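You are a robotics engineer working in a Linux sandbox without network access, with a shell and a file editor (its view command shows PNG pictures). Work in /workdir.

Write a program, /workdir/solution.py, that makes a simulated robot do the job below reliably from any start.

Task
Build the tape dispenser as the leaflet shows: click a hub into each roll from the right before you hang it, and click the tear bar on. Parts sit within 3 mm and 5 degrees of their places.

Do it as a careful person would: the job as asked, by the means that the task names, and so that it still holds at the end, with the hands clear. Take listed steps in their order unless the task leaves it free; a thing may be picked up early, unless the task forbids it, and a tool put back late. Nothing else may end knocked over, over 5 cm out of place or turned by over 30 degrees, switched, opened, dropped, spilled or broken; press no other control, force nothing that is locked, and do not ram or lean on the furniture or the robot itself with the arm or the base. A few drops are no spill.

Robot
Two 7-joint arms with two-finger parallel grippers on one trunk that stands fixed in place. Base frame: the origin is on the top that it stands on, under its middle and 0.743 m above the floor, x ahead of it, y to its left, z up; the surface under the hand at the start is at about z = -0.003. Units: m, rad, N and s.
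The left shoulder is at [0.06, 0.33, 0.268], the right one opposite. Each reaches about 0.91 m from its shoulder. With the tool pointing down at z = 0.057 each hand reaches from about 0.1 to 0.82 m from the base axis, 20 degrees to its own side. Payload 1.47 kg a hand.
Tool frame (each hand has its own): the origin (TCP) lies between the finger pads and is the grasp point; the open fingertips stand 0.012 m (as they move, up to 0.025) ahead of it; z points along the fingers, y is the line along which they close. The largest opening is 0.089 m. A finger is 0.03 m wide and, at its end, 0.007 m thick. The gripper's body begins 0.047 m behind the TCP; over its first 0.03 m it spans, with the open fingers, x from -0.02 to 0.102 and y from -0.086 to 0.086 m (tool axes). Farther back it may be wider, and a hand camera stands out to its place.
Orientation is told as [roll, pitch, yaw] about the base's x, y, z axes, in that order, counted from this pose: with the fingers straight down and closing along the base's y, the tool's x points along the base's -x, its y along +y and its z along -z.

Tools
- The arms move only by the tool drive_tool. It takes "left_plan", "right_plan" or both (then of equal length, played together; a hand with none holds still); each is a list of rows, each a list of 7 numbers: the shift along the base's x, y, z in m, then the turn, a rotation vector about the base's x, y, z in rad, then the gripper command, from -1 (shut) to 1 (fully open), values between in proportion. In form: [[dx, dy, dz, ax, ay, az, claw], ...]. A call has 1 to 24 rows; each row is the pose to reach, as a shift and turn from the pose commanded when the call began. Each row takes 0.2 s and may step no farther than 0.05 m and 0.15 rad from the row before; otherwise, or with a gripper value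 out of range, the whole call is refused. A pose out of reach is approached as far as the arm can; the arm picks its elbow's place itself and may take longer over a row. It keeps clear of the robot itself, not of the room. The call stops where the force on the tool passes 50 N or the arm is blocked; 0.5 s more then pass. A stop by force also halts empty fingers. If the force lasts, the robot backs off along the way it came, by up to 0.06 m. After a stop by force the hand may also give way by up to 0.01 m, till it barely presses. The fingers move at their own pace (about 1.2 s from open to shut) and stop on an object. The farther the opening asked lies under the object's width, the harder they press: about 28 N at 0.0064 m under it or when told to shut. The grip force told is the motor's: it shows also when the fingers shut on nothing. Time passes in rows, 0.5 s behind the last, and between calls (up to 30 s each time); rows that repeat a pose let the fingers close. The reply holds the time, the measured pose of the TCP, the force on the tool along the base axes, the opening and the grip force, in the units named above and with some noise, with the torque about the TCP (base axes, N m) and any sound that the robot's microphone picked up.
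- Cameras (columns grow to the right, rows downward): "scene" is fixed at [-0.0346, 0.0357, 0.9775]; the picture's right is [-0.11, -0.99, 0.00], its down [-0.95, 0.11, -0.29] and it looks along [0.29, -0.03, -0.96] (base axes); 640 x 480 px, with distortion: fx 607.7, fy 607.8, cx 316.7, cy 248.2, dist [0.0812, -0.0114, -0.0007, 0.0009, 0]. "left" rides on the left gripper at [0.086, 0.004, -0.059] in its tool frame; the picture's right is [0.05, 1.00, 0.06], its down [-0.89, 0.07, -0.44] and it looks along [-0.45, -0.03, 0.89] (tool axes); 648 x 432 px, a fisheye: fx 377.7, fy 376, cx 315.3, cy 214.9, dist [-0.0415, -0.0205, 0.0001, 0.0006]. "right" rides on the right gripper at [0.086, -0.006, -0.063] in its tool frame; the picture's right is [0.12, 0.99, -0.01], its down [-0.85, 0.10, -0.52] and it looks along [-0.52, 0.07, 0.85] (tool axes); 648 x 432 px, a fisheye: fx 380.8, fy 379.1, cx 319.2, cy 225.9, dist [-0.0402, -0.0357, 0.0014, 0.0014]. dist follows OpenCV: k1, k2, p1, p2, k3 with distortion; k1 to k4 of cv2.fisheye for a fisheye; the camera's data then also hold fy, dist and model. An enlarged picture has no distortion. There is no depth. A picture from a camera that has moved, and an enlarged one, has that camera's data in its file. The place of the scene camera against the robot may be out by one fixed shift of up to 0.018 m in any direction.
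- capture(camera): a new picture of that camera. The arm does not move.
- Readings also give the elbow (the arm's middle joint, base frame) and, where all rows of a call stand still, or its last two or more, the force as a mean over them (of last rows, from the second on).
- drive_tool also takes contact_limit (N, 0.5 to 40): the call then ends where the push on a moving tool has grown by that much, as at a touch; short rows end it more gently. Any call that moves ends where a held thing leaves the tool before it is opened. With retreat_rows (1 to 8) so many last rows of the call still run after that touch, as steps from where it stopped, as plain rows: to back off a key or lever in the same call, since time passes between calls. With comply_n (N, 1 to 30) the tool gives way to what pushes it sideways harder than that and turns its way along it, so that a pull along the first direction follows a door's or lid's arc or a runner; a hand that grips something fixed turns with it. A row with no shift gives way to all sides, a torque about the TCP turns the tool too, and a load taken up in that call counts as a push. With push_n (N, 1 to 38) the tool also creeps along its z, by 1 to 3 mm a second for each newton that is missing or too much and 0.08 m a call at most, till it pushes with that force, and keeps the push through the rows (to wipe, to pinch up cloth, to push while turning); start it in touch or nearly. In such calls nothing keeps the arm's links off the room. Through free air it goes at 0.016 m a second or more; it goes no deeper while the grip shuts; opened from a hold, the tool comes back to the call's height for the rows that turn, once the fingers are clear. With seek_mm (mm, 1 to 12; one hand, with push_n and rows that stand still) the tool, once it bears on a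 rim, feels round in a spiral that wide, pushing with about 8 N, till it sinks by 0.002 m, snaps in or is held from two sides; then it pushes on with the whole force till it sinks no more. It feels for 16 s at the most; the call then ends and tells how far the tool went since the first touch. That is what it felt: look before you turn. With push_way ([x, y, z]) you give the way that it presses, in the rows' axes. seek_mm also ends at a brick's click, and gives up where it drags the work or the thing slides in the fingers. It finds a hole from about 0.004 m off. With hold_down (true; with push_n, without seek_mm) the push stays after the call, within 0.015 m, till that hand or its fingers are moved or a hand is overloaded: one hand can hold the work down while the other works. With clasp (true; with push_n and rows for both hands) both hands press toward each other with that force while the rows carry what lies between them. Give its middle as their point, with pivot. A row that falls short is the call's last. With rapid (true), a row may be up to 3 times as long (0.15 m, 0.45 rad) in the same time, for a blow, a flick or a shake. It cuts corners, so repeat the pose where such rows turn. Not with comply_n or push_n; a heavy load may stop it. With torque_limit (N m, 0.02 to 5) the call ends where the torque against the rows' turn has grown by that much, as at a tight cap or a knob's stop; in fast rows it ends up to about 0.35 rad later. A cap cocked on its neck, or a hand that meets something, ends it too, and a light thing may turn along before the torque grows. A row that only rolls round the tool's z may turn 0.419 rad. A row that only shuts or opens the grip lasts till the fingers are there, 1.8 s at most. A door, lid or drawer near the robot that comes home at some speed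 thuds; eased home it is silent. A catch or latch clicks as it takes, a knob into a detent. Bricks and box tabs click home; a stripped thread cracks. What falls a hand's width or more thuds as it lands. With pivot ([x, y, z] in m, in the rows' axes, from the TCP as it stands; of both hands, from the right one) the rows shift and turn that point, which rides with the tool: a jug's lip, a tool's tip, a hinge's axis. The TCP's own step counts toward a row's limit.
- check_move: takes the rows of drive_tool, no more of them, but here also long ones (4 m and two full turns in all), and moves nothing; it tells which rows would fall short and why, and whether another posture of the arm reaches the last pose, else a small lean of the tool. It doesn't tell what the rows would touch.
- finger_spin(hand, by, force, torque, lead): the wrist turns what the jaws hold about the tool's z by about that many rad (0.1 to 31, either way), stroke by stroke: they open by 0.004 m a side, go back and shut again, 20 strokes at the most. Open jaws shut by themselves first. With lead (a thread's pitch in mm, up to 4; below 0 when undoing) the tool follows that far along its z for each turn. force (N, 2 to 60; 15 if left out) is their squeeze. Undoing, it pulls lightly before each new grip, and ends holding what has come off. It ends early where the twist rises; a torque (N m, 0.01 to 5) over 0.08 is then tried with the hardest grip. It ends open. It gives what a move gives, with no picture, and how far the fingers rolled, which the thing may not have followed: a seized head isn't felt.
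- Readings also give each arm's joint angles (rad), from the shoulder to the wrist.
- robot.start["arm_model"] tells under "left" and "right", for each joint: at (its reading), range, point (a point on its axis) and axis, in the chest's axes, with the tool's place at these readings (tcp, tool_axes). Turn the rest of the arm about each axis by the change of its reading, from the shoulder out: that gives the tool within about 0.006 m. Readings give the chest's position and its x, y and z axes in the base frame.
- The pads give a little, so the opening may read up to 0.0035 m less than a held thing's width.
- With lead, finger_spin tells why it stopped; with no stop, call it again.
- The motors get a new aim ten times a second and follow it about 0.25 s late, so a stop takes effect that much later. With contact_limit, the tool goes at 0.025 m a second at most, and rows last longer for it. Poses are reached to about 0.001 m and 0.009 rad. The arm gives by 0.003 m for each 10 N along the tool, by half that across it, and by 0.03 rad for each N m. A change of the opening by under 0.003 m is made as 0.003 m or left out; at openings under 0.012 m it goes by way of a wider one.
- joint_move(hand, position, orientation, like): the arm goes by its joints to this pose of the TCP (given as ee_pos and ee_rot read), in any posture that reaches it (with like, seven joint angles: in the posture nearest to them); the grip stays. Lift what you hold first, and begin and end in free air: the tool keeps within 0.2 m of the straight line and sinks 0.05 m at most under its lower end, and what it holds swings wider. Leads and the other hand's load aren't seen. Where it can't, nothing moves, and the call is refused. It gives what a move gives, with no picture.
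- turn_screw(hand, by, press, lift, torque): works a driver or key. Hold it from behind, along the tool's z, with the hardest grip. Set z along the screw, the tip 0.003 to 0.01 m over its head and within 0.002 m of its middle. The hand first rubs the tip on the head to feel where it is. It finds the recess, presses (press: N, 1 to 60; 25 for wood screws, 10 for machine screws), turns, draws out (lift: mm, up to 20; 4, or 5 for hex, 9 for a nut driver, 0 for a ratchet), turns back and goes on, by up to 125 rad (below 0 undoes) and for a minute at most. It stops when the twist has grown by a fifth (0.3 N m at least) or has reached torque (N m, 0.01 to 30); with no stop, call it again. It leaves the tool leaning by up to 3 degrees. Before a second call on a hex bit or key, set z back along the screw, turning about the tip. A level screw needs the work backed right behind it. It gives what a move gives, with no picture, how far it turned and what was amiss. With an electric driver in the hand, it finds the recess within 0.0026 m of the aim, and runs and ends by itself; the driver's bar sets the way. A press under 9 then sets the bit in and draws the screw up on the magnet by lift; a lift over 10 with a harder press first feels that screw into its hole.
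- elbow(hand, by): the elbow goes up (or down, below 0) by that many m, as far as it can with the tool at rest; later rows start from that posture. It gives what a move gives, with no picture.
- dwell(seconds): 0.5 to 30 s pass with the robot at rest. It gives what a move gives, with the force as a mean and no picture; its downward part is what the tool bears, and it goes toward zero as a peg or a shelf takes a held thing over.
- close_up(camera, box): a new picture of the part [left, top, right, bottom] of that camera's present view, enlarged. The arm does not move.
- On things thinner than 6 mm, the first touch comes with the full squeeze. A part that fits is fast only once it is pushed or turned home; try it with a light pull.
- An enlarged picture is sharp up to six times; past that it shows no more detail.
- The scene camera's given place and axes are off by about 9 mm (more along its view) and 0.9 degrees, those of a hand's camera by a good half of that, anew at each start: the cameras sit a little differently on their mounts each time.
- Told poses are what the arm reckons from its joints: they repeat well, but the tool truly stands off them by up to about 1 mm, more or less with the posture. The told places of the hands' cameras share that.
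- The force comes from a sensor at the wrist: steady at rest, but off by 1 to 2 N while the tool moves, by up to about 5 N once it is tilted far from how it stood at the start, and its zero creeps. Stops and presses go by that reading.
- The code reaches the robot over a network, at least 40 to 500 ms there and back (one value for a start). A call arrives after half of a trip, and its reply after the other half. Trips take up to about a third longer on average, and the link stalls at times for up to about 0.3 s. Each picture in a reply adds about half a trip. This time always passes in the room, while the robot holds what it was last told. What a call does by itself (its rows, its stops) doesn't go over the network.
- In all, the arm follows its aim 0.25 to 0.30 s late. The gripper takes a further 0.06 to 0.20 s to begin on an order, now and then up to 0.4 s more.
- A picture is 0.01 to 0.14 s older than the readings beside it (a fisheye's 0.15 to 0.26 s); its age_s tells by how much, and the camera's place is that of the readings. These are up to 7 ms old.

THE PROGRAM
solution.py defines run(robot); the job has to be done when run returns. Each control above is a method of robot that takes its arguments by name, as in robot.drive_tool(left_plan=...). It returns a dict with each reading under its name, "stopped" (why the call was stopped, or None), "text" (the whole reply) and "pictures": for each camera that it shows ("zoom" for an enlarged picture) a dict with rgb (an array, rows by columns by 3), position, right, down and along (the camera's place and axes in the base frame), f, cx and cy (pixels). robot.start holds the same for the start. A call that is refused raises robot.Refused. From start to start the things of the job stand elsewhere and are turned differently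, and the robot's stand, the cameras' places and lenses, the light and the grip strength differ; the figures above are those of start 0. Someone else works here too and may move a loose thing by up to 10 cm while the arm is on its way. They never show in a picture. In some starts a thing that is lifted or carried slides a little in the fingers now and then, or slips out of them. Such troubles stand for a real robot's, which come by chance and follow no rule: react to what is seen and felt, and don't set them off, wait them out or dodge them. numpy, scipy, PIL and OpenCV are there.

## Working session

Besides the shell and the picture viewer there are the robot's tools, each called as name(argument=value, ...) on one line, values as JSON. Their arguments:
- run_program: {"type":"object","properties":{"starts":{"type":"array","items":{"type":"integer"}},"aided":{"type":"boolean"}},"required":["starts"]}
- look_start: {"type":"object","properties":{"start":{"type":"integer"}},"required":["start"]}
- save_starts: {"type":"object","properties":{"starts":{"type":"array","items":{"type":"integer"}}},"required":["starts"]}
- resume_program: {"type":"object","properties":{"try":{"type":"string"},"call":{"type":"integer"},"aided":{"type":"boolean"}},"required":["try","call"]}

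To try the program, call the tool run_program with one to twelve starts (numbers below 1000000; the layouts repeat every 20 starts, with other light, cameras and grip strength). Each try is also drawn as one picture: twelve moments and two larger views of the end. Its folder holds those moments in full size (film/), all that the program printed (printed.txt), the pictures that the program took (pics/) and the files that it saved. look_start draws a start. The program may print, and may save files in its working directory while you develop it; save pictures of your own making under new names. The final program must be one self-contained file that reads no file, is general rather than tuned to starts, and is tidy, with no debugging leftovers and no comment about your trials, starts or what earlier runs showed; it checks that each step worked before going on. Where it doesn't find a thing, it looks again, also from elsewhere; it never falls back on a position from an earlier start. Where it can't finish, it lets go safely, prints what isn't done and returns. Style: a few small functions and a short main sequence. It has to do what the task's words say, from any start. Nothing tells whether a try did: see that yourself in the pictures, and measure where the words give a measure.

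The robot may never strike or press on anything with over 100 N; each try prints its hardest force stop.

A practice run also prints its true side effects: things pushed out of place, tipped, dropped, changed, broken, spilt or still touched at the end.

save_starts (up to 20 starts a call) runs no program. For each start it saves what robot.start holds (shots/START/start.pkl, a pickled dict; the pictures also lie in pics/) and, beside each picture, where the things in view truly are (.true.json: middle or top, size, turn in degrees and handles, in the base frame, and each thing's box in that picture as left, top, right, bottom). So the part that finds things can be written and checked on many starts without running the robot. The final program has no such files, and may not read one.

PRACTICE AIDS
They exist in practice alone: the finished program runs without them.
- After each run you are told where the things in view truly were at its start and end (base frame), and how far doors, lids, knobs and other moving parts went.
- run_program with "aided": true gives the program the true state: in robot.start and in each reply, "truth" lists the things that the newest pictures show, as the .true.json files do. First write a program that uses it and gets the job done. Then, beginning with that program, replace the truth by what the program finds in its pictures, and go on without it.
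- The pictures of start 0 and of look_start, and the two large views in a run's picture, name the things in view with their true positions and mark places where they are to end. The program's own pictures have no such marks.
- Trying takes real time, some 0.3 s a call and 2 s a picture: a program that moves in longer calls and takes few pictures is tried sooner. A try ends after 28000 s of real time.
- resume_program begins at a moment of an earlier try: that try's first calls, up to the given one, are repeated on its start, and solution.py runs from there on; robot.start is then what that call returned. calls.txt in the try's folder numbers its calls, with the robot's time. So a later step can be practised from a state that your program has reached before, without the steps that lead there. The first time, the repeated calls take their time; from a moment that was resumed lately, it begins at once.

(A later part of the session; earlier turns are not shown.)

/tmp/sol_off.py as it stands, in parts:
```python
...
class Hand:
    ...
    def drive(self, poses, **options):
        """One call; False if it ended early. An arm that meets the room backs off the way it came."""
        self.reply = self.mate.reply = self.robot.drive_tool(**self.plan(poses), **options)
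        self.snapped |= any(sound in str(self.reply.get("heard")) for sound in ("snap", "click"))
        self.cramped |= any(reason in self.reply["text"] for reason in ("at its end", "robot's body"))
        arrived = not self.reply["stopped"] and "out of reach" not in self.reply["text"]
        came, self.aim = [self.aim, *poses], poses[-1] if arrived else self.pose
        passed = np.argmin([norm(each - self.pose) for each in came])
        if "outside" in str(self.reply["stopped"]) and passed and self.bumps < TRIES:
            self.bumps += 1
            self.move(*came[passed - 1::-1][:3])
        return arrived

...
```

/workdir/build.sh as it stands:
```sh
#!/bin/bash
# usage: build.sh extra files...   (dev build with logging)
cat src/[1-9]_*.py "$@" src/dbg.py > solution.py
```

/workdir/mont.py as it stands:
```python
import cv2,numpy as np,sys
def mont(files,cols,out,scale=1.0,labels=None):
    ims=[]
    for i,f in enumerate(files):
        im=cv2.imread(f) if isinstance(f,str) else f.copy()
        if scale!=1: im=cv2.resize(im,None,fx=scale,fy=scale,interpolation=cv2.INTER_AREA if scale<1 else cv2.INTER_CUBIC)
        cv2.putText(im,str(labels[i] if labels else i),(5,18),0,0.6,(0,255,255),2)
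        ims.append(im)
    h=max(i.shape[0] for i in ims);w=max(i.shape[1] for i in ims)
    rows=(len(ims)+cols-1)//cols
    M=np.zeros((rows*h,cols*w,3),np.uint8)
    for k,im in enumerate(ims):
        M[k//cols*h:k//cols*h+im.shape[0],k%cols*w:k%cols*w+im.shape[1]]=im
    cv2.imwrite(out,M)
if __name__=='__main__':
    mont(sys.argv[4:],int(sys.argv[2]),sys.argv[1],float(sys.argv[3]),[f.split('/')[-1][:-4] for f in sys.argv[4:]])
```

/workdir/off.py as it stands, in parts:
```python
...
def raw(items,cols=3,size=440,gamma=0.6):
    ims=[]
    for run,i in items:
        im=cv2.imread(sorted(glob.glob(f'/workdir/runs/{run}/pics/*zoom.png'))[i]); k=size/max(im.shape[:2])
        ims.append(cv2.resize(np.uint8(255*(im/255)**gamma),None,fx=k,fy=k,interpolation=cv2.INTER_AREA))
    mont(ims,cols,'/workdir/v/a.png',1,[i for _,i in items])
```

View /workdir/v/a.png

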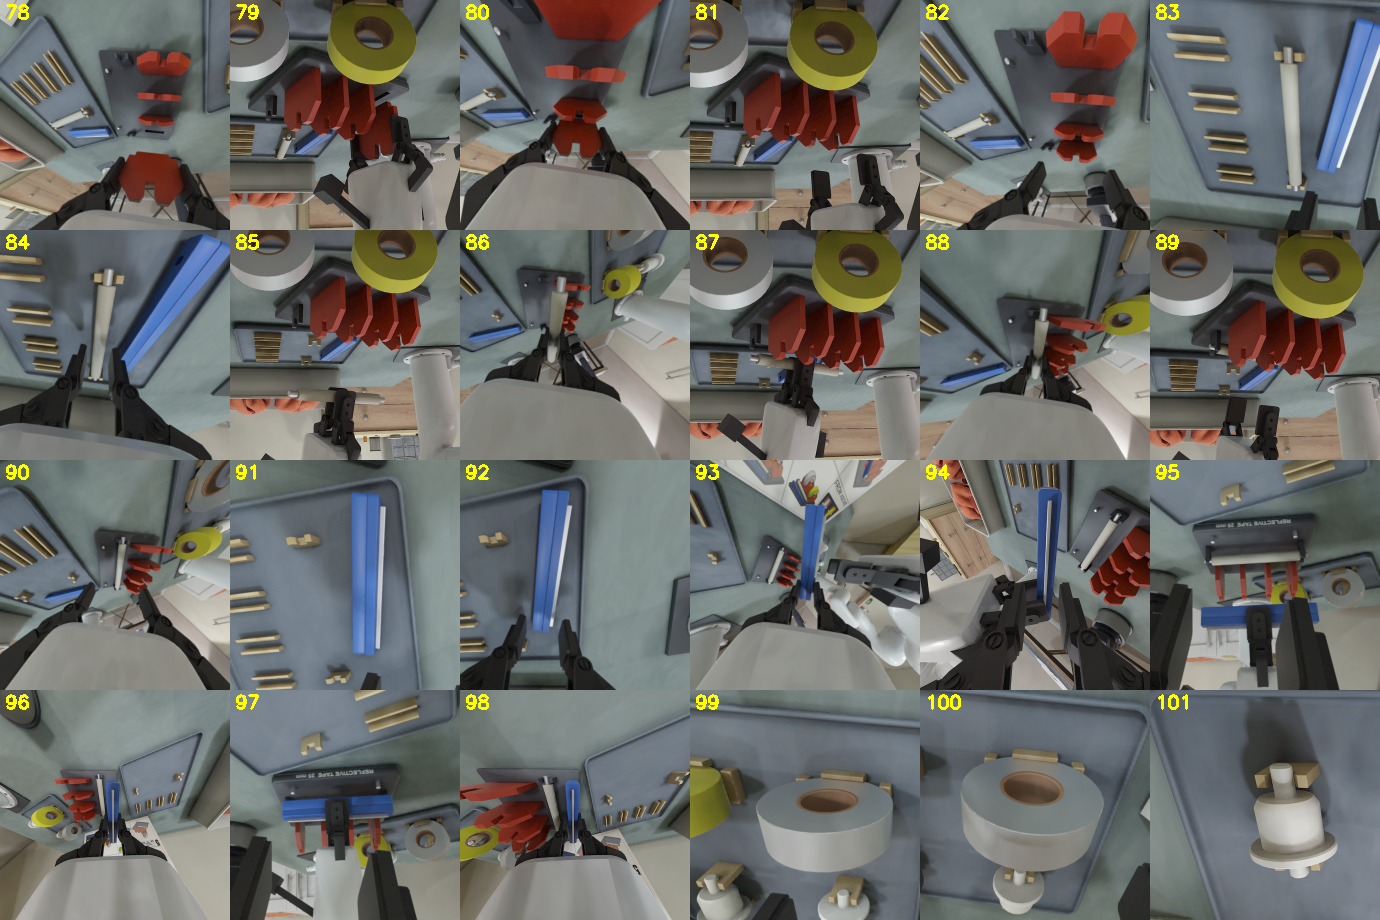

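```bash
cd /workdir; rm -f v/a.png; python3 - <<'E'
from off import *
raw([('047_start407',i) for i in range(113,131)],6,230)
E
awk '/close_up/{n++; if(n>=114 && n<=126) print n-1, $0; next} n>=114 && n<126 {print "   ",$0}' runs/047_start407/calls.txt | cut -c1-110 | tr '\n' ';' | sed 's/drive_tool/d/g; s/  */ /g'
```

```text
113 439 1003.4 s close_up; 440 1008.1 s d; 441 1009.5 s elbow; 442 1011.0 s elbow;114 443 1011.4 s close_up; 444 1014.2 s d;115 445 1014.6 s close_up;116 446 1017.7 s close_up;117 447 1019.6 s close_up;118 448 1021.4 s close_up; 449 1025.7 s d;119 450 1026.0 s close_up; 451 1029.2 s d; 452 1031.0 s elbow; 453 1032.3 s elbow;120 454 1032.7 s close_up;121 455 1035.9 s close_up;122 456 1037.9 s close_up; 457 1043.0 s d; 458 1044.5 s elbow;123 459 1044.8 s close_up; 460 1047.5 s d; 461 1049.2 s elbow;124 462 1049.6 s close_up;125 463 1052.2 s close_up;
```

View /workdir/v/a.png

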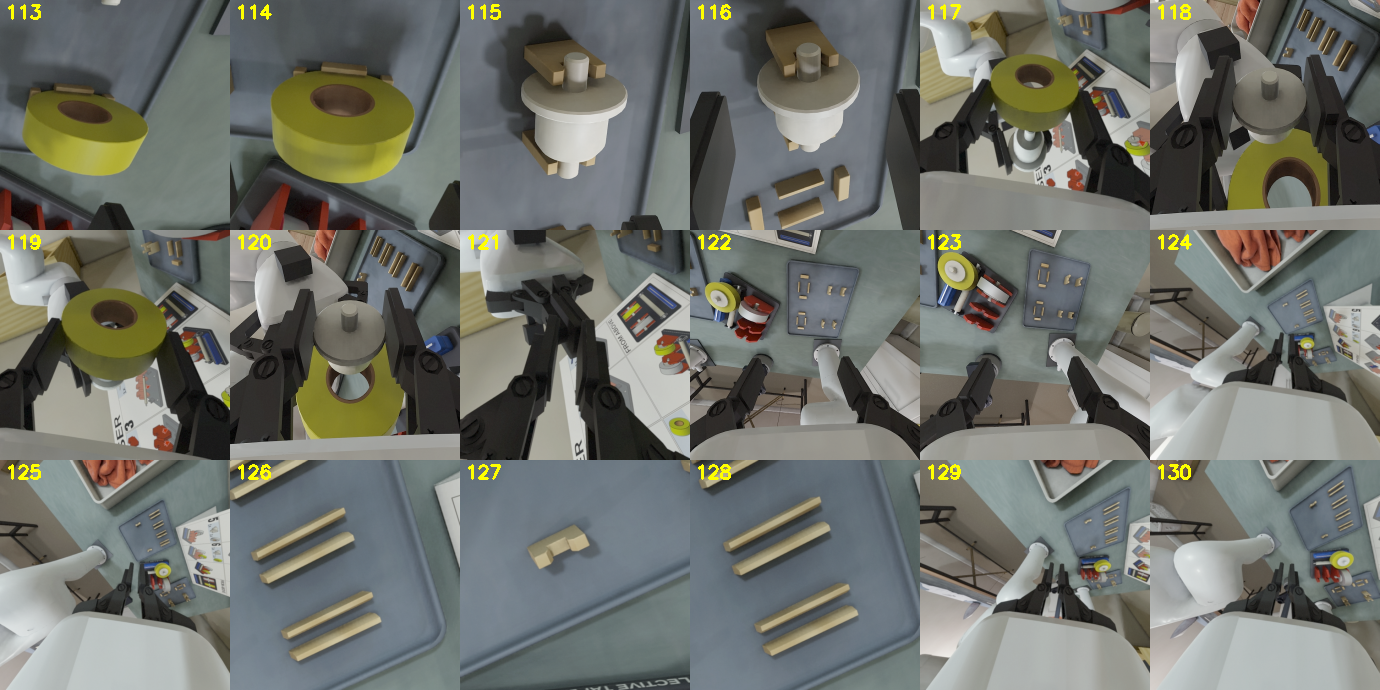

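```bash
cd /workdir; ls runs/047_start407/pics/*zoom.png | sed -n '1,2p;121,122p'; grep -c close_up runs/047_start407/calls.txt; ls runs/047_start407/pics | head -5;  ./build.sh
```

```text
runs/047_start407/pics/003_zoom.png
runs/047_start407/pics/006_zoom.png
runs/047_start407/pics/403_zoom.png
runs/047_start407/pics/424_zoom.png
398
000_left.json
000_left.png
000_right.json
000_right.png
000_scene.json
```

run_program(starts=[407,421,423,427,432,447])

```text
start 407: the program ran to its end; ended at 1059 s after 466 calls; force stops 0; side effects: none; picture: runs/048_start407/film.png
truly, at the start (base frame, m): tape dispenser base middle [0.271, -0.007, 0.021], turned 148.0 degrees; side plate middle [0.462, 0.283, 0.041], turned 78.0 degrees; side plate middle [0.45, 0.255, 0.041], turned 65.0 degrees; side plate middle [0.441, 0.182, 0.041], turned 78.0 degrees; side plate middle [0.429, 0.16, 0.041], turned 75.0 degrees; guide roller middle [0.356, 0.226, 0.019], turned 168.0 degrees; silver reflective tape roll middle [0.354, -0.219, 0.043], turned -5.0 degrees; yellow reflective tape roll middle [0.235, -0.209, 0.043], turned -5.0 degrees; tear bar middle [0.294, 0.211, 0.011], turned -113.0 degrees; tape hub middle [0.345, -0.327, 0.03], turned -5.0 degrees; tape hub middle [0.227, -0.317, 0.03], turned 175.0 degrees; tape dispenser leaflet middle [0.574, -0.063, 0.129], turned -100.0 degrees; reflective tape tray middle [0.29, -0.27, 0.014], turned -95.0 degrees; dispenser parts tray middle [0.381, 0.221, 0.009], turned -102.0 degrees
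truly, at the end (base frame, m): tape dispenser base middle [0.271, -0.007, 0.021], turned 148.0 degrees; side plate middle [0.306, -0.075, 0.042], turned 148.0 degrees; side plate middle [0.27, -0.052, 0.042], turned 149.0 degrees; side plate middle [0.195, -0.006, 0.042], turned 148.0 degrees; side plate middle [0.231, -0.028, 0.042], turned 148.0 degrees; guide roller middle [0.288, 0.022, 0.037], turned -122.0 degrees; silver reflective tape roll middle [0.29, -0.065, 0.066], turned -126.0 degrees; yellow reflective tape roll middle [0.215, -0.018, 0.066], turned -122.0 degrees; tear bar middle [0.311, 0.057, 0.029], turned -32.0 degrees; tape hub middle [0.288, -0.064, 0.066], turned 58.0 degrees; tape hub middle [0.212, -0.016, 0.066], turned 58.0 degrees; reflective tape tray middle [0.29, -0.27, 0.014], turned -95.0 degrees; dispenser parts tray middle [0.381, 0.221, 0.009], turned -102.0 degrees; tape dispenser leaflet middle [0.574, -0.063, 0.129], turned -100.0 degrees; small orange t-shirt middle [0.592, 0.507, 0.031], its own corners (two of the hem, then the upper outer ends) [[0.561, 0.505, 0.002], [0.586, 0.491, 0.001], [0.638, 0.411, 0.001], [0.599, 0.608, 0.002]], the middle of its top edge [0.64, 0.527, 0.002], 20% lying open; ironing tub middle [0.506, 0.527, 0.038], turned -102.0 degrees
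Setback: the left hand did not arrive: stopped in row 5 (left hand): the held thing left the tool; the commanded pose is now the measured one.
Setback: the yellow roll has slid in the fingers.
The tape dispenser is built.
real 1857 cpu 188

start 421: the program ran to its end; ended at 1058 s after 518 calls; force stops 0; side effects: none; picture: runs/048_start421/film.png
truly, at the start (base frame, m): tape dispenser base middle [0.191, -0.132, 0.018], turned 164.0 degrees; side plate middle [0.392, 0.197, 0.038], turned 83.0 degrees; side plate middle [0.385, 0.123, 0.038], turned 69.0 degrees; side plate middle [0.388, 0.075, 0.038], turned 83.0 degrees; side plate middle [0.389, 0.043, 0.038], turned 83.0 degrees; guide roller middle [0.306, 0.13, 0.016], turned 173.0 degrees; yellow reflective tape roll middle [0.214, -0.323, 0.04], turned -3.0 degrees; silver reflective tape roll middle [0.333, -0.331, 0.04], turned -4.0 degrees; tear bar middle [0.258, 0.136, 0.014], turned 69.0 degrees; tape hub middle [0.327, -0.438, 0.027], turned -4.0 degrees; tape hub middle [0.209, -0.431, 0.027], turned -4.0 degrees; tape dispenser leaflet middle [0.552, -0.162, 0.126], turned -93.0 degrees; dispenser parts tray middle [0.332, 0.127, 0.006], turned -97.0 degrees; reflective tape tray middle [0.271, -0.383, 0.012], turned -94.0 degrees; sleeve board leaflet middle [0.41, -1.031, 0.536], turned -98.0 degrees
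truly, at the end (base frame, m): tape dispenser base middle [0.191, -0.133, 0.018], turned 164.0 degrees; side plate middle [0.117, -0.153, 0.039], turned 165.0 degrees; side plate middle [0.159, -0.164, 0.039], turned 164.0 degrees; side plate middle [0.244, -0.187, 0.039], turned 165.0 degrees; side plate middle [0.202, -0.176, 0.039], turned 164.0 degrees; guide roller middle [0.2, -0.101, 0.034], turned -106.0 degrees; yellow reflective tape roll middle [0.225, -0.183, 0.063], turned -106.0 degrees; silver reflective tape roll middle [0.141, -0.159, 0.063], turned -106.0 degrees; tear bar middle [0.211, -0.061, 0.027], turned 164.0 degrees; tape hub middle [0.223, -0.182, 0.063], turned -106.0 degrees; tape hub middle [0.138, -0.158, 0.063], turned 75.0 degrees; reflective tape tray middle [0.271, -0.383, 0.012], turned -94.0 degrees; dispenser parts tray middle [0.332, 0.127, 0.006], turned -97.0 degrees; tape dispenser leaflet middle [0.552, -0.162, 0.126], turned -93.0 degrees; small orange t-shirt middle [0.353, 0.45, 0.029], its own corners (two of the hem, then the upper outer ends) [[0.269, 0.446, 0.0], [0.339, 0.455, -0.001], [0.384, 0.34, -0.002], [0.306, 0.531, -0.002]], the middle of its top edge [0.426, 0.413, 0.002], 20% lying open; ironing tub middle [0.435, 0.426, 0.035], turned -98.0 degrees
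Setback: the hub does not click in from this side.
The tape dispenser is built.
real 1826 cpu 182

start 423: the program ran to its end; ended at 779 s after 412 calls; force stops 0; side effects: none; picture: runs/048_start423/film.png
truly, at the start (base frame, m): tape dispenser base middle [0.252, 0.049, 0.015], turned -84.0 degrees; side plate middle [0.498, 0.304, 0.033], turned 71.0 degrees; side plate middle [0.479, 0.281, 0.033], turned 59.0 degrees; side plate middle [0.468, 0.215, 0.033], turned 71.0 degrees; side plate middle [0.453, 0.171, 0.033], turned 71.0 degrees; guide roller middle [0.395, 0.265, 0.013], turned 161.0 degrees; silver reflective tape roll middle [0.334, -0.187, 0.036], turned 173.0 degrees; yellow reflective tape roll middle [0.226, -0.174, 0.036], turned 172.0 degrees; tear bar middle [0.347, 0.292, 0.012], turned 83.0 degrees; tape hub middle [0.322, -0.285, 0.023], turned 173.0 degrees; tape hub middle [0.213, -0.271, 0.023], turned 173.0 degrees; tape dispenser leaflet middle [0.603, 0.008, 0.125], turned -104.0 degrees; dispenser parts tray middle [0.418, 0.257, 0.005], turned -109.0 degrees; reflective tape tray middle [0.273, -0.231, 0.009], turned -97.0 degrees; small orange t-shirt middle [0.457, 0.578, 0.028], its own corners (two of the hem, then the upper outer ends) [[0.373, 0.585, -0.001], [0.444, 0.585, -0.002], [0.474, 0.466, -0.003], [0.42, 0.664, -0.003]], the middle of its top edge [0.524, 0.533, 0.001], 20% lying open; ironing tub middle [0.535, 0.545, 0.031], turned -105.0 degrees
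truly, at the end (base frame, m): tape dispenser base middle [0.252, 0.049, 0.015], turned -84.0 degrees; side plate middle [0.294, -0.007, 0.034], turned 96.0 degrees; side plate middle [0.29, 0.032, 0.034], turned 96.0 degrees; side plate middle [0.286, 0.073, 0.034], turned 96.0 degrees; side plate middle [0.282, 0.113, 0.034], turned 96.0 degrees; guide roller middle [0.222, 0.047, 0.03], turned 6.0 degrees; silver reflective tape roll middle [0.283, 0.094, 0.056], turned 6.0 degrees; yellow reflective tape roll middle [0.292, 0.016, 0.056], turned -174.0 degrees; tear bar middle [0.184, 0.043, 0.023], turned 96.0 degrees; tape hub middle [0.284, 0.092, 0.056], turned -174.0 degrees; tape hub middle [0.293, 0.013, 0.056], turned 6.0 degrees; reflective tape tray middle [0.273, -0.231, 0.009], turned -97.0 degrees; dispenser parts tray middle [0.418, 0.257, 0.005], turned -109.0 degrees; tape dispenser leaflet middle [0.603, 0.008, 0.125], turned -104.0 degrees; small orange t-shirt middle [0.457, 0.578, 0.028], its own corners (two of the hem, then the upper outer ends) [[0.373, 0.585, -0.001], [0.444, 0.585, -0.002], [0.474, 0.466, -0.003], [0.42, 0.664, -0.003]], the middle of its top edge [0.524, 0.533, 0.001], 20% lying open
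Setback: the hub does not click in from this side.
The tape dispenser is built.
real 1405 cpu 181

start 427: the program ran to its end; ended at 863 s after 433 calls; force stops 0; side effects: none; picture: runs/048_start427/film.png
truly, at the start (base frame, m): tape dispenser base middle [0.271, -0.007, 0.021], turned 148.0 degrees; side plate middle [0.462, 0.283, 0.041], turned 78.0 degrees; side plate middle [0.45, 0.255, 0.041], turned 65.0 degrees; side plate middle [0.441, 0.182, 0.041], turned 78.0 degrees; side plate middle [0.429, 0.16, 0.041], turned 75.0 degrees; guide roller middle [0.356, 0.226, 0.019], turned 168.0 degrees; silver reflective tape roll middle [0.354, -0.219, 0.043], turned -5.0 degrees; yellow reflective tape roll middle [0.235, -0.209, 0.043], turned -5.0 degrees; tear bar middle [0.294, 0.211, 0.011], turned -113.0 degrees; tape hub middle [0.345, -0.327, 0.03], turned -5.0 degrees; tape hub middle [0.227, -0.317, 0.03], turned 175.0 degrees; tape dispenser leaflet middle [0.574, -0.063, 0.129], turned -100.0 degrees; dispenser parts tray middle [0.381, 0.221, 0.009], turned -102.0 degrees; reflective tape tray middle [0.29, -0.27, 0.014], turned -95.0 degrees; ironing tub middle [0.506, 0.527, 0.038], turned -102.0 degrees; small orange t-shirt middle [0.426, 0.556, 0.031], its own corners (two of the hem, then the upper outer ends) [[0.342, 0.558, 0.003], [0.412, 0.562, 0.002], [0.449, 0.445, 0.001], [0.385, 0.64, 0.001]], the middle of its top edge [0.496, 0.514, 0.005], 20% lying open
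truly, at the end (base frame, m): tape dispenser base middle [0.271, -0.007, 0.021], turned 148.0 degrees; side plate middle [0.232, -0.028, 0.042], turned 148.0 degrees; side plate middle [0.195, -0.005, 0.042], turned 148.0 degrees; side plate middle [0.27, -0.052, 0.042], turned 148.0 degrees; side plate middle [0.307, -0.074, 0.042], turned -32.0 degrees; guide roller middle [0.289, 0.022, 0.037], turned -122.0 degrees; silver reflective tape roll middle [0.291, -0.065, 0.066], turned 58.0 degrees; yellow reflective tape roll middle [0.215, -0.018, 0.066], turned 58.0 degrees; tear bar middle [0.311, 0.057, 0.029], turned -32.0 degrees; tape hub middle [0.289, -0.063, 0.066], turned 58.0 degrees; tape hub middle [0.213, -0.017, 0.066], turned -122.0 degrees; dispenser parts tray middle [0.381, 0.221, 0.009], turned -102.0 degrees; reflective tape tray middle [0.29, -0.27, 0.014], turned -95.0 degrees; tape dispenser leaflet middle [0.574, -0.063, 0.129], turned -100.0 degrees; ironing tub middle [0.506, 0.527, 0.038], turned -102.0 degrees; small orange t-shirt middle [0.426, 0.556, 0.031], its own corners (two of the hem, then the upper outer ends) [[0.342, 0.558, 0.003], [0.412, 0.562, 0.002], [0.449, 0.445, 0.001], [0.385, 0.64, 0.001]], the middle of its top edge [0.496, 0.514, 0.005], 20% lying open
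The tape dispenser is built.
real 1526 cpu 184

start 432: the program ran to its end; ended at 1011 s after 442 calls; force stops 0; side effects: none; picture: runs/048_start432/film.png
truly, at the start (base frame, m): tape dispenser base middle [0.372, -0.022, 0.019], turned 2.0 degrees; side plate middle [0.372, 0.319, 0.04], turned 99.0 degrees; side plate middle [0.38, 0.266, 0.04], turned 99.0 degrees; side plate middle [0.391, 0.232, 0.04], turned 104.0 degrees; side plate middle [0.4, 0.19, 0.04], turned 103.0 degrees; guide roller middle [0.302, 0.224, 0.013], turned -178.0 degrees; silver reflective tape roll middle [0.448, -0.204, 0.043], turned -171.0 degrees; yellow reflective tape roll middle [0.327, -0.224, 0.043], turned -172.0 degrees; tear bar middle [0.223, 0.228, 0.01], turned -70.0 degrees; tape hub middle [0.466, -0.315, 0.029], turned -171.0 degrees; tape hub middle [0.344, -0.335, 0.029], turned -171.0 degrees; dispenser parts tray middle [0.315, 0.23, 0.008], turned -81.0 degrees; reflective tape tray middle [0.396, -0.272, 0.013], turned -81.0 degrees; tape dispenser leaflet middle [0.614, -0.014, 0.127], turned -81.0 degrees
truly, at the end (base frame, m): tape dispenser base middle [0.372, -0.022, 0.019], turned 2.0 degrees; side plate middle [0.348, 0.018, 0.041], turned -178.0 degrees; side plate middle [0.439, 0.021, 0.041], turned 3.0 degrees; side plate middle [0.394, 0.019, 0.041], turned -178.0 degrees; side plate middle [0.303, 0.016, 0.041], turned -178.0 degrees; guide roller middle [0.374, -0.056, 0.036], turned 92.0 degrees; silver reflective tape roll middle [0.323, 0.016, 0.066], turned 92.0 degrees; yellow reflective tape roll middle [0.415, 0.02, 0.066], turned 92.0 degrees; tear bar middle [0.375, -0.099, 0.029], turned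 2.0 degrees; tape hub middle [0.418, 0.02, 0.066], turned -88.0 degrees; tape hub middle [0.326, 0.016, 0.066], turned -88.0 degrees; dispenser parts tray middle [0.315, 0.23, 0.008], turned -81.0 degrees; reflective tape tray middle [0.396, -0.272, 0.013], turned -81.0 degrees; tape dispenser leaflet middle [0.614, -0.014, 0.127], turned -81.0 degrees
Setback: the hub does not click in from this side.
The tape dispenser is built.
real 1739 cpu 178

start 447: the program ran to its end; ended at 940 s after 491 calls; force stops 0; side effects: none; picture: runs/048_start447/film.png
truly, at the start (base frame, m): tape dispenser base middle [0.271, -0.007, 0.021], turned 148.0 degrees; side plate middle [0.462, 0.283, 0.041], turned 78.0 degrees; side plate middle [0.45, 0.255, 0.041], turned 65.0 degrees; side plate middle [0.441, 0.182, 0.041], turned 78.0 degrees; side plate middle [0.429, 0.16, 0.041], turned 75.0 degrees; guide roller middle [0.356, 0.226, 0.019], turned 168.0 degrees; silver reflective tape roll middle [0.354, -0.219, 0.043], turned -5.0 degrees; yellow reflective tape roll middle [0.235, -0.209, 0.043], turned -5.0 degrees; tear bar middle [0.294, 0.211, 0.011], turned -113.0 degrees; tape hub middle [0.345, -0.327, 0.03], turned -5.0 degrees; tape hub middle [0.227, -0.317, 0.03], turned 175.0 degrees; dispenser parts tray middle [0.381, 0.221, 0.009], turned -102.0 degrees; tape dispenser leaflet middle [0.574, -0.063, 0.129], turned -100.0 degrees; reflective tape tray middle [0.29, -0.27, 0.014], turned -95.0 degrees
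truly, at the end (base frame, m): tape dispenser base middle [0.271, -0.007, 0.021], turned 148.0 degrees; side plate middle [0.232, -0.028, 0.042], turned 148.0 degrees; side plate middle [0.195, -0.005, 0.042], turned 148.0 degrees; side plate middle [0.27, -0.052, 0.042], turned 148.0 degrees; side plate middle [0.307, -0.074, 0.042], turned -32.0 degrees; guide roller middle [0.289, 0.022, 0.037], turned -122.0 degrees; silver reflective tape roll middle [0.291, -0.065, 0.066], turned -121.0 degrees; yellow reflective tape roll middle [0.215, -0.018, 0.066], turned 59.0 degrees; tear bar middle [0.311, 0.057, 0.029], turned -32.0 degrees; tape hub middle [0.289, -0.063, 0.066], turned 59.0 degrees; tape hub middle [0.213, -0.017, 0.066], turned -122.0 degrees; dispenser parts tray middle [0.381, 0.221, 0.009], turned -102.0 degrees; reflective tape tray middle [0.29, -0.27, 0.014], turned -95.0 degrees; tape dispenser leaflet middle [0.574, -0.063, 0.129], turned -100.0 degrees; ironing tub middle [0.506, 0.527, 0.038], turned -102.0 degrees; small orange t-shirt middle [0.426, 0.556, 0.031], its own corners (two of the hem, then the upper outer ends) [[0.342, 0.558, 0.003], [0.412, 0.562, 0.002], [0.449, 0.445, 0.001], [0.385, 0.64, 0.001]], the middle of its top edge [0.496, 0.514, 0.005], 20% lying open
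Setback: the silver roll has slid in the fingers.
Setback: the yellow roll is not in the hand as it should be.
The tape dispenser is built.
real 1713 cpu 195
```

```bash
cd /workdir && ls && ls src && wc -l src/* && cat final.sh build.sh && ls runs | tail -20
```

```text
__pycache__
bench.py
build.sh
cal.pkl
clicks.py
collect.py
convbench.py
core.py
dat.py
dry.py
e1.py
e2.py
e3.py
e4.py
e5.py
e6.py
e7.py
ed.py
final.sh
final_v10.py
findbench.py
lg.sh
lib0.py
m1.py
m2.py
m3.py
m4.py
m5.py
m6.py
meas.py
mont.py
off.py
pickbench.py
pics
resume.py
runs
shapefit.py
shapes0.py
shots
solution.py
src
src_v1
src_v10
src_v2
src_v3
src_v4
src_v5
src_v6
src_v7
src_v8
src_v9
start0
t1.py
t10.py
t11.py
t12.py
t13.py
t14.py
t15.py
t16.py
t17.py
t18.py
t19.py
t2.py
t20.py
t3.py
t4.py
t5.py
t6.py
t7.py
t8.py
t9.py
v
1_shapes.py
2_vision.py
3_hand.py
4_bench.py
5_planning.py
6_handling.py
7_job.py
dbg.py
t_drop.py
t_hub.py
t_look.py
t_press.py
t_reach.py
t_run.py
t_survey.py
  390 src/1_shapes.py
  286 src/2_vision.py
  176 src/3_hand.py
  207 src/4_bench.py
  208 src/5_planning.py
  209 src/6_handling.py
  258 src/7_job.py
   51 src/dbg.py
   22 src/t_drop.py
   42 src/t_hub.py
    7 src/t_look.py
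    7 src/t_press.py
   28 src/t_reach.py
   17 src/t_run.py
   13 src/t_survey.py
 1921 total
#!/bin/bash
cat src/[1-9]_*.py | grep -v -E '^\s*note\(' > solution.py
python3 -m py_compile solution.py
#!/bin/bash
# usage: build.sh extra files...   (dev build with logging)
cat src/[1-9]_*.py "$@" src/dbg.py > solution.py
046_start323
046_start324
046_start327
046_start331
047_start402
047_start403
047_start406
047_start407
047_start408
047_start409
047_start412
047_start413
047_start414
047_start419
048_start407
048_start421
048_start423
048_start427
048_start432
048_start447
```

```bash
cd /workdir && cat src/7_job*
```

```text
# ---------------------------------------------------------------- building

@dataclass
class Joint:
    """A held part and its seat. The seat and the way out of it are given in the target's frame."""
    part: Part
    target: Part
    seat: np.ndarray
    outward: np.ndarray

    @property
    def hover(self):
        """How far from its seat the part is just clear of the target."""
        return self.part.kind.entry * self.part.scale * MM + 0.005

    @property
    def gap(self):
        """How far from its seat the part is now."""
        return (inv(self.target.pose) @ self.part.pose - self.seat)[:3, 3] @ self.outward

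    def tool(self, gap):
        return self.target.pose @ pose(self.outward * gap) @ self.seat @ inv(self.part.local)


class Builder(Worker):
    """Joins the parts."""

    def __init__(self, robot):
        super().__init__(robot)
        self.todo = [("the survey and all after it",)]   # steps: a name, a method and its arguments

    def seat(self, place):
        return pose(np.array(place) * self.unit)

    def look_at(self, hand, target, part):
        """Pictures of a part and what it goes into, from both cameras; this hand's comes last."""
        middle = (2 * target.pose + part.pose)[:3, 3] / 3
        return [each.photo(middle, target.kind.shape.radius + 0.04) for each in (hand.mate, hand)]

    def check_fingers(self, part):
        """Fingers that stand out far beside a roll would catch a side plate: it has to be gripped anew."""
        if part.kind in WITH_HUB.values() and part.grip in BY_RIM and abs(part.local[0, 3]) > 0.006:
            part.grip = replace(part.grip, then=BY_FACES + RELAY)
            raise Setback(f"the {part.name} has slid in the fingers")

    def line_up(self, joint):
        """Brings a held part in front of its seat, looking and correcting till it is in line."""
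        part, target, hand, out = joint.part, joint.target, joint.part.carrier, joint.hover + 0.01
        for _ in range(4):
            views = self.look_at(hand, target, part)
            self.sight(target, views)
            if target is self.base:
                self.align(views[0])
            self.sight(part, views)
            self.compare([target, part], views)
            self.check_fingers(part)
            off = inv(hand.pose) @ joint.tool(out)
            note("off", off[:3, 3] * 1000, rotvec(off[:3, :3]))
            if norm(off[:3, 3]) < 0.003 and norm(rotvec(off[:3, :3])) < 0.05:
                break
            hand.go(joint.tool(max(joint.gap, out)), step=0.02)
            hand.go(joint.tool(out), step=0.005, contact_limit=8)

    def insert(self, joint):
        """Lines a held part up with its seat, and slides it in by feel."""
        part, hand = joint.part, joint.part.carrier
        self.line_up(joint)
        hand.snapped = False
        hand.settle(joint.tool(joint.hover))
        hand.move(joint.tool(-0.002), step=0.002, contact_limit=8)
        note("SHORT", part.name, (inv(joint.target.pose) @ part.pose - joint.seat)[:3, 3] * 1000)
        inward = joint.target.pose[:3, :3] @ -joint.outward
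        for feeling in ({}, {"seek_mm": 3.5}):
            if joint.gap > part.kind.guided * MM:
                hand.drive([hand.aim] * 4, push_n=10, push_way=inward.tolist(), **feeling)
                hand.aim = hand.pose
                note("SOUGHT", part.name, (inv(joint.target.pose) @ part.pose - joint.seat)[:3, 3] * 1000, feeling)
        if joint.gap > part.kind.guided * MM:
            hand.move(joint.tool(joint.hover + 0.01), step=0.005)
            part.miss()
            raise Setback(f"the {part.name} does not go into its place")

    def press(self, part, target, outward):
        """Presses a part home, harder and harder, till it clicks or something slips; then eases off."""
        hand, limit = part.carrier, 40 if target is self.base or part.misses > 1 else 36
        out, zero, hardest = target.pose[:3, :3] @ outward, hand.read("ft_force"), 0

        def push():
            return (hand.read("ft_force") - zero) @ out

        for _ in range(30):
            step, hardest = pose(-out * min(3, (44 - push()) / 3.5) * MM), max(hardest, push())
            note("P", push(), (inv(target.pose) @ hand.pose)[:3, 3] @ outward * 1000)
            if hand.snapped or not hardest - 3 < push() < limit or not hand.drive([step @ hand.aim] * 2):
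                break
        note("CLICK", hand.snapped, push(), float(hand.mate.read("grasp_force")))
        for _ in range(4):
            if push() > 2.5:
                hand.relax()
        return hand.snapped

    def press_on_face(self, part, target, outward, face, straddle):
        """Lets go of a part and presses it home with the fingers, set this far apart, on its face."""
        hand, out = part.carrier, target.pose[:3, :3] @ outward
        tips = apply(inv(part.local), grid((-0.015, 0.015), [0], [fingertip(straddle)]))
        hand.jaws(hand.opening + 0.011)
        clear = pose(out * (face * self.unit + 0.006 - (tips @ outward).min())) @ hand.pose
        hand.go(clear, step=0.005)
        hand.jaws(straddle)
        if self.press(part, target, outward):
            hand.move(pose(out * 0.012) @ clear, step=0.005)
        return hand.snapped

    def inspect(self, part):
        """Checks that a part that was let go of sits in its seat on the base."""
        views, seat = self.look_at(self.nearest(part, self.hands), self.base, part), part.local
        if not self.confirm(self.base, views):
            views = self.seek_base()
        self.align(views[0])
        seated = agreement(self.compare([self.base], views)[part])
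        elsewhere = agreement(self.compare([self.base, part], views)[part])
        off = inv(seat) @ part.local
        askew = norm(swing(X, off[:3, 0]) if part.kind.round else rotvec(off[:3, :3]))
        amiss = norm(off[:3, 3]) > 3 * MM or askew > np.radians(5)
        note("INSPECT", part.name, seated, elsewhere, off[:3, 3] * 1000, np.degrees(askew))
        if max(seated, elsewhere) < 0.8 * FOUND or amiss and elsewhere > seated + 0.1:
            part.put(part.pose)
            raise Setback(f"the {part.name} does not sit in its place")
        part.local = seat

    def set_in(self, kind, seat):
        """Takes a part of this kind to its seat on the base, and lets go of it there."""
        part = self.take(kind, self.hands, self.base.pose @ seat)
        hand = part.carrier
        _, tool, seat = self.choose(
            self.seatings(hand, part, inv(part.local), hand.opening + 0.01, self.base.pose @ seat))
        seat = inv(self.base.pose) @ seat
        self.travel(hand, self.aloft(hand, tool), then=[tool], watched=True)
        self.insert(Joint(part, self.base, seat, Z))
        fast = (kind is not BAR or self.press(part, self.base, Z)
                or self.press_on_face(part, self.base, Z, BAR_TOP, 0.007))
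        hand.jaws(part.grip.width * self.unit + 0.01)
        part.put(self.base.pose @ seat, self.base if fast else None)
        if not fast:
            raise Setback(f"the {part.name} has not clicked")
        if not hand.move(hand.aim @ BACK, step=0.02):
            self.rise(hand)
        hand.jaws(WIDE_OPEN)
        return part

    def fill(self, kind, place):
        """Sees to it that a part of this kind sits at this place. The bar's proof is its click."""
        seat = self.seat(place)
        there = [part for part in self.carried_by(self.base) if norm((part.local - seat)[:3, 3]) < 0.01]
        part = there[0] if there else self.set_in(kind, seat)
        if kind is not BAR:
            self.inspect(part)

    def take_roll_and_hub(self, kind, place):
        """Gets a roll into the hand that will hang it at this place, and a hub into the other."""
        (roll,), hubs, seat = self.seek(kind), self.seek(HUB), self.base.pose @ self.seat(place)
        if roll.carrier is None and roll.pose[:3, 0] @ self.room[:3, 1] < 0:
            roll.put(roll.pose @ HALF_TURN)
        ways = {hand: best_of(option for hub in hubs for option in self.takings(hand, hub)) for hand in self.hands}
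        hand = min(self.hands, key=lambda hand: ways[hand][0] + cheapest(self.takings(hand.mate, roll, seat)))
        if ways[hand][0] < np.inf and ways[hand][-1].then:
            self.take(HUB, [hand])
        self.take(kind, [hand.mate], seat)
        hub = self.take(HUB, [hand])
        if roll.carrier is None:
            raise Setback("both hands were needed for the hub")
        return roll, hub

    def click_hub_into(self, kind, place):
        """Presses a hub into a roll. If it does not click, it is drawn out again and the roll's other face is next."""
        roll, hub = self.take_roll_and_hub(kind, place)
        hand = hub.carrier
        facing = pose(axes=turn(X * 2.6 * hand.side * np.sign(roll.local[0, 0])))
        start = self.seat((HUB_HOME + 9, 0, 0)) @ facing
        self.meet(hub, inv(pose(X * 0.05) @ start) @ inv(roll.local), lambda place: 10 * excess(0.3, place[2, 0]))
        self.insert(Joint(hub, roll, start, X))
        if not self.press_on_face(hub, roll, X, HUB_FLANGE, 0.016):
            hand.jaws(0)
            hub.grip, hub.misses = BY_PIN[0], hub.misses + 1
            self.sight(roll, [hand.mate.portrait(roll)])
            hub.put(roll.pose @ self.seat((HUB_HOME, 0, 0)) @ facing, hand)
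            hand.move(pose(roll.pose[:3, 0] * 0.05) @ hand.aim, step=0.005)
            if not hand.cramped:
                roll.local = roll.local @ HALF_TURN
            raise Setback("the hub does not click in from this side")
        self.parts.remove(hub)
        roll.kind = WITH_HUB[kind]
        self.withdraw()
        hand.jaws(WIDE_OPEN)

    def dig_out(self, part):
        """Adds steps that free a jammed part. What has to come off the base for that goes back on first."""
        other, part.blocker = part.blocker, None
        if other.carrier is self.base:
            self.todo[:0] = [(f"freeing the {part.name}", self.lay_aside, part),
                             (other.name, self.fill, other.kind, other.local[:3, 3] / self.unit)]
        self.todo.insert(0, (f"moving the {other.name} aside", self.lay_aside, other))

    def advance(self):
        """Does the next step."""
        for part in self.parts:
            if part.blocker:
                self.dig_out(part)
        _, step, *arguments = self.todo[0]
        note("STEP", self.todo[0][0])
        step(*arguments)
        self.todo.pop(0)

    def attempt(self, step, *arguments):
        """Does a step, and after a setback goes on from whatever state things are in."""
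        self.tried = []
        for count in range(TRIES):
            try:
                if count and self.room is not None:
                    self.recover(afresh=count % 4 == 0)
                return step(*arguments)
            except (Setback, self.left.robot.Refused, ArithmeticError, ValueError) as setback:
                print(f"Setback: {setback}.")
        raise Setback("too many setbacks")

    def finish(self):
        """Sets down whatever is still held, and takes the hands clear."""
        for part in self.parts:
            part.grip = None
        self.recover()
        for hand in self.hands:
            self.park(hand, [hand.mate.aim], always=True)


def leaflet_steps(builder, rolls):
    """The leaflet's steps, for rolls of these kinds from left to right."""
    for number, x in enumerate(SLOTS, 1):
        yield f"side plate {number}", builder.fill, PLATE, (x, SLOT_Y, 27.5)
    yield ROLLER.name, builder.fill, ROLLER, (0, FORK_Y, 22.2)
    yield BAR.name, builder.fill, BAR, (0, PIN_Y, 14.5)
    for roll, x in zip(rolls, (-45.8, 40.8)):
        yield f"hub of the {roll.name}", builder.click_hub_into, roll, (x, SLOT_Y, 51)
        yield roll.name, builder.fill, WITH_HUB[roll], (x, SLOT_Y, 51)


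def run(robot):
    builder = Builder(robot)
    try:
        rolls = builder.attempt(builder.survey)
        builder.todo = list(leaflet_steps(builder, rolls))
        while builder.todo:
            builder.attempt(builder.advance)
        print("The tape dispenser is built.")
    except Setback:
        print("Not done:", ", ".join(step[0] for step in builder.todo))
    if builder.room is not None:
        with suppress(Setback):
            builder.attempt(builder.finish)
```

```bash
cd /workdir && for r in 048_start407 048_start447; do echo == $r; ls runs/$r; grep -n -E "^(\S+ )*(P |CLICK|Setback|STEP|SHORT|SOUGHT)" runs/$r/*.txt runs/$r/*.log 2>/dev/null | cut -c1-170 | sed 's#runs/[^/]*/##' | head -120; done; cat lg.sh
```

```text
== 048_start407
calls.txt
film
film.png
log.txt
pics
printed.txt
solution.py
views.pkl
log.txt:117:STEP side plate 1
log.txt:164:SHORT side plate [-0.035 0.156 -0.634]
log.txt:174:STEP side plate 2
log.txt:213:SHORT side plate [0.288 0.085 0.035]
log.txt:223:STEP side plate 3
log.txt:260:SHORT side plate [-0.006 0.005 -0.269]
log.txt:270:STEP side plate 4
log.txt:307:SHORT side plate [-0.285 0.033 0.318]
log.txt:317:STEP guide roller
log.txt:357:SHORT guide roller [-0.083 -0.471 0.583]
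log.txt:367:STEP tear bar
log.txt:439:SHORT tear bar [-0.077 -1.01 2.07]
log.txt:440:P 0 32.1
log.txt:442:P 5.41 31.8
log.txt:444:P 12 31.6
log.txt:446:P 19.9 31.7
log.txt:449:P 26.5 30.7
log.txt:450:CLICK True 26.5 0
log.txt:455:STEP hub of the silver roll
log.txt:485:PRINT Setback: the left hand did not arrive: stopped in row 5 (left hand): the held thing left the tool; the commanded pose is now the measu
log.txt:488:STEP hub of the silver roll
log.txt:579:SHORT hub [-2.14 -0.247 -0.063]
log.txt:583:P 0 47.9
log.txt:585:P 0.195 44.6
log.txt:587:P 0.151 41.7
log.txt:589:P 0.176 38.7
log.txt:591:P 0.439 35.7
log.txt:593:P 3.88 35.4
log.txt:595:P 6.3 35.2
log.txt:597:P 9.76 34.9
log.txt:599:P 12.9 34.5
log.txt:601:P 16 34.5
log.txt:603:P 19.1 34.4
log.txt:605:P 22.1 34.3
log.txt:607:P 24.3 33.4
log.txt:608:CLICK True 24.3 27.6
log.txt:614:STEP silver roll
log.txt:654:SHORT silver roll [-0.755 -0.376 0.551]
log.txt:668:STEP hub of the yellow roll
log.txt:741:SHORT hub [2.82 0.342 -1.88]
log.txt:745:P 0 47.9
log.txt:747:P 0.131 45.1
log.txt:749:P 0.17 41.3
log.txt:751:P 0.04 38.6
log.txt:753:P 0.131 35.8
log.txt:755:P 3.14 35.4
log.txt:757:P 4.94 35.4
log.txt:759:P 6.91 35.6
log.txt:761:P 9.08 35.4
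log.txt:763:P 11.3 35.2
log.txt:765:P 13.3 35.4
log.txt:767:P 15.8 35.3
log.txt:769:P 17.9 35.2
log.txt:771:P 20 35.3
log.txt:773:P 21.9 35.2
log.txt:775:P 24.1 34.9
log.txt:777:P 25.9 35.3
log.txt:779:P 28.1 34
log.txt:780:CLICK True 28.1 26.7
log.txt:789:STEP yellow roll
log.txt:810:PRINT Setback: the yellow roll has slid in the fingers.
log.txt:812:STEP yellow roll
log.txt:868:SHORT yellow roll [0.278 -0.146 0.081]
printed.txt:1:Setback: the left hand did not arrive: stopped in row 5 (left hand): the held thing left the tool; the commanded pose is now the measured 
printed.txt:2:Setback: the yellow roll has slid in the fingers.
== 048_start447
calls.txt
film
film.png
log.txt
pics
printed.txt
solution.py
views.pkl
log.txt:117:STEP side plate 1
log.txt:172:SHORT side plate [-0.293 -0.449 -0.71]
log.txt:182:STEP side plate 2
log.txt:219:SHORT side plate [-0.241 0.085 -0.091]
log.txt:229:STEP side plate 3
log.txt:270:SHORT side plate [0.012 -0.133 -0.193]
log.txt:280:STEP side plate 4
log.txt:320:SHORT side plate [0.241 0.34 -0.088]
log.txt:330:STEP guide roller
log.txt:370:SHORT guide roller [-0.862 -0.239 1.07]
log.txt:380:STEP tear bar
log.txt:454:SHORT tear bar [0.191 -1.08 2.58]
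log.txt:455:P 0 30.6
log.txt:457:P 6.31 29.5
log.txt:459:P 13.7 29.3
log.txt:461:P 18.8 29.2
log.txt:464:P 25.9 28.2
log.txt:465:CLICK True 25.9 0.1
log.txt:470:STEP hub of the silver roll
log.txt:545:SHORT hub [-2 -0.141 -0.531]
log.txt:549:P 0 49.7
log.txt:551:P 0.074 46.1
log.txt:553:P 0.33 43
log.txt:555:P 0.126 40
log.txt:557:P 0.191 37.2
log.txt:559:P 3.1 36.4
log.txt:561:P 6.57 36
log.txt:563:P 9.54 35.7
log.txt:565:P 12.3 35.7
log.txt:567:P 14.9 35.3
log.txt:569:P 18.3 34.6
log.txt:570:CLICK True 18.3 27
log.txt:576:STEP silver roll
log.txt:594:PRINT Setback: the silver roll has slid in the fingers.
log.txt:596:STEP silver roll
log.txt:662:SHORT silver roll [0.045 -0.241 0.467]
log.txt:672:STEP hub of the yellow roll
log.txt:724:PRINT Setback: the yellow roll is not in the hand as it should be.
log.txt:741:STEP hub of the yellow roll
log.txt:826:SHORT hub [-0.32 0.977 -1.48]
log.txt:830:P 0 57.3
log.txt:832:P 0.084 54.4
log.txt:834:P 0.144 51.7
log.txt:836:P 0.242 48.6
log.txt:838:P 0.088 45.4
log.txt:840:P 2.33 44
log.txt:842:P 5.04 43.7
log.txt:844:P 6.65 43.6
log.txt:846:P 8.77 43.6
log.txt:848:P 10.5 43.3
log.txt:850:P 12.5 43.3
log.txt:852:P 14.5 43.1
log.txt:854:P 16.6 43.2
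log.txt:856:P 18.4 43.1
log.txt:858:P 20.7 43
log.txt:860:P 22.7 42.9
log.txt:862:P 24.4 42.6
log.txt:864:P 26.6 42.3
log.txt:866:P 28.3 42
log.txt:868:P 30.2 41.3
log.txt:869:CLICK True 30.2 27.6
log.txt:876:STEP yellow roll
log.txt:913:SHORT yellow roll [-0.444 0.324 -0.057]
printed.txt:1:Setback: the silver roll has slid in the fingers.
printed.txt:2:Setback: the yellow roll is not in the hand as it should be.
#!/bin/bash
# lg.sh run pattern before after [nth]
n=$(grep -n -E "$2" runs/$1/log.txt | sed -n "${5:-1}p" | cut -d: -f1); sed -n "$((n>$3?n-$3:1)),$((n+$4))p" runs/$1/log.txt | sed -E "$([ -z "$Q" ] && echo 's/ q \[[^]]*\]//')" | cut -c1-${W:-150}
```

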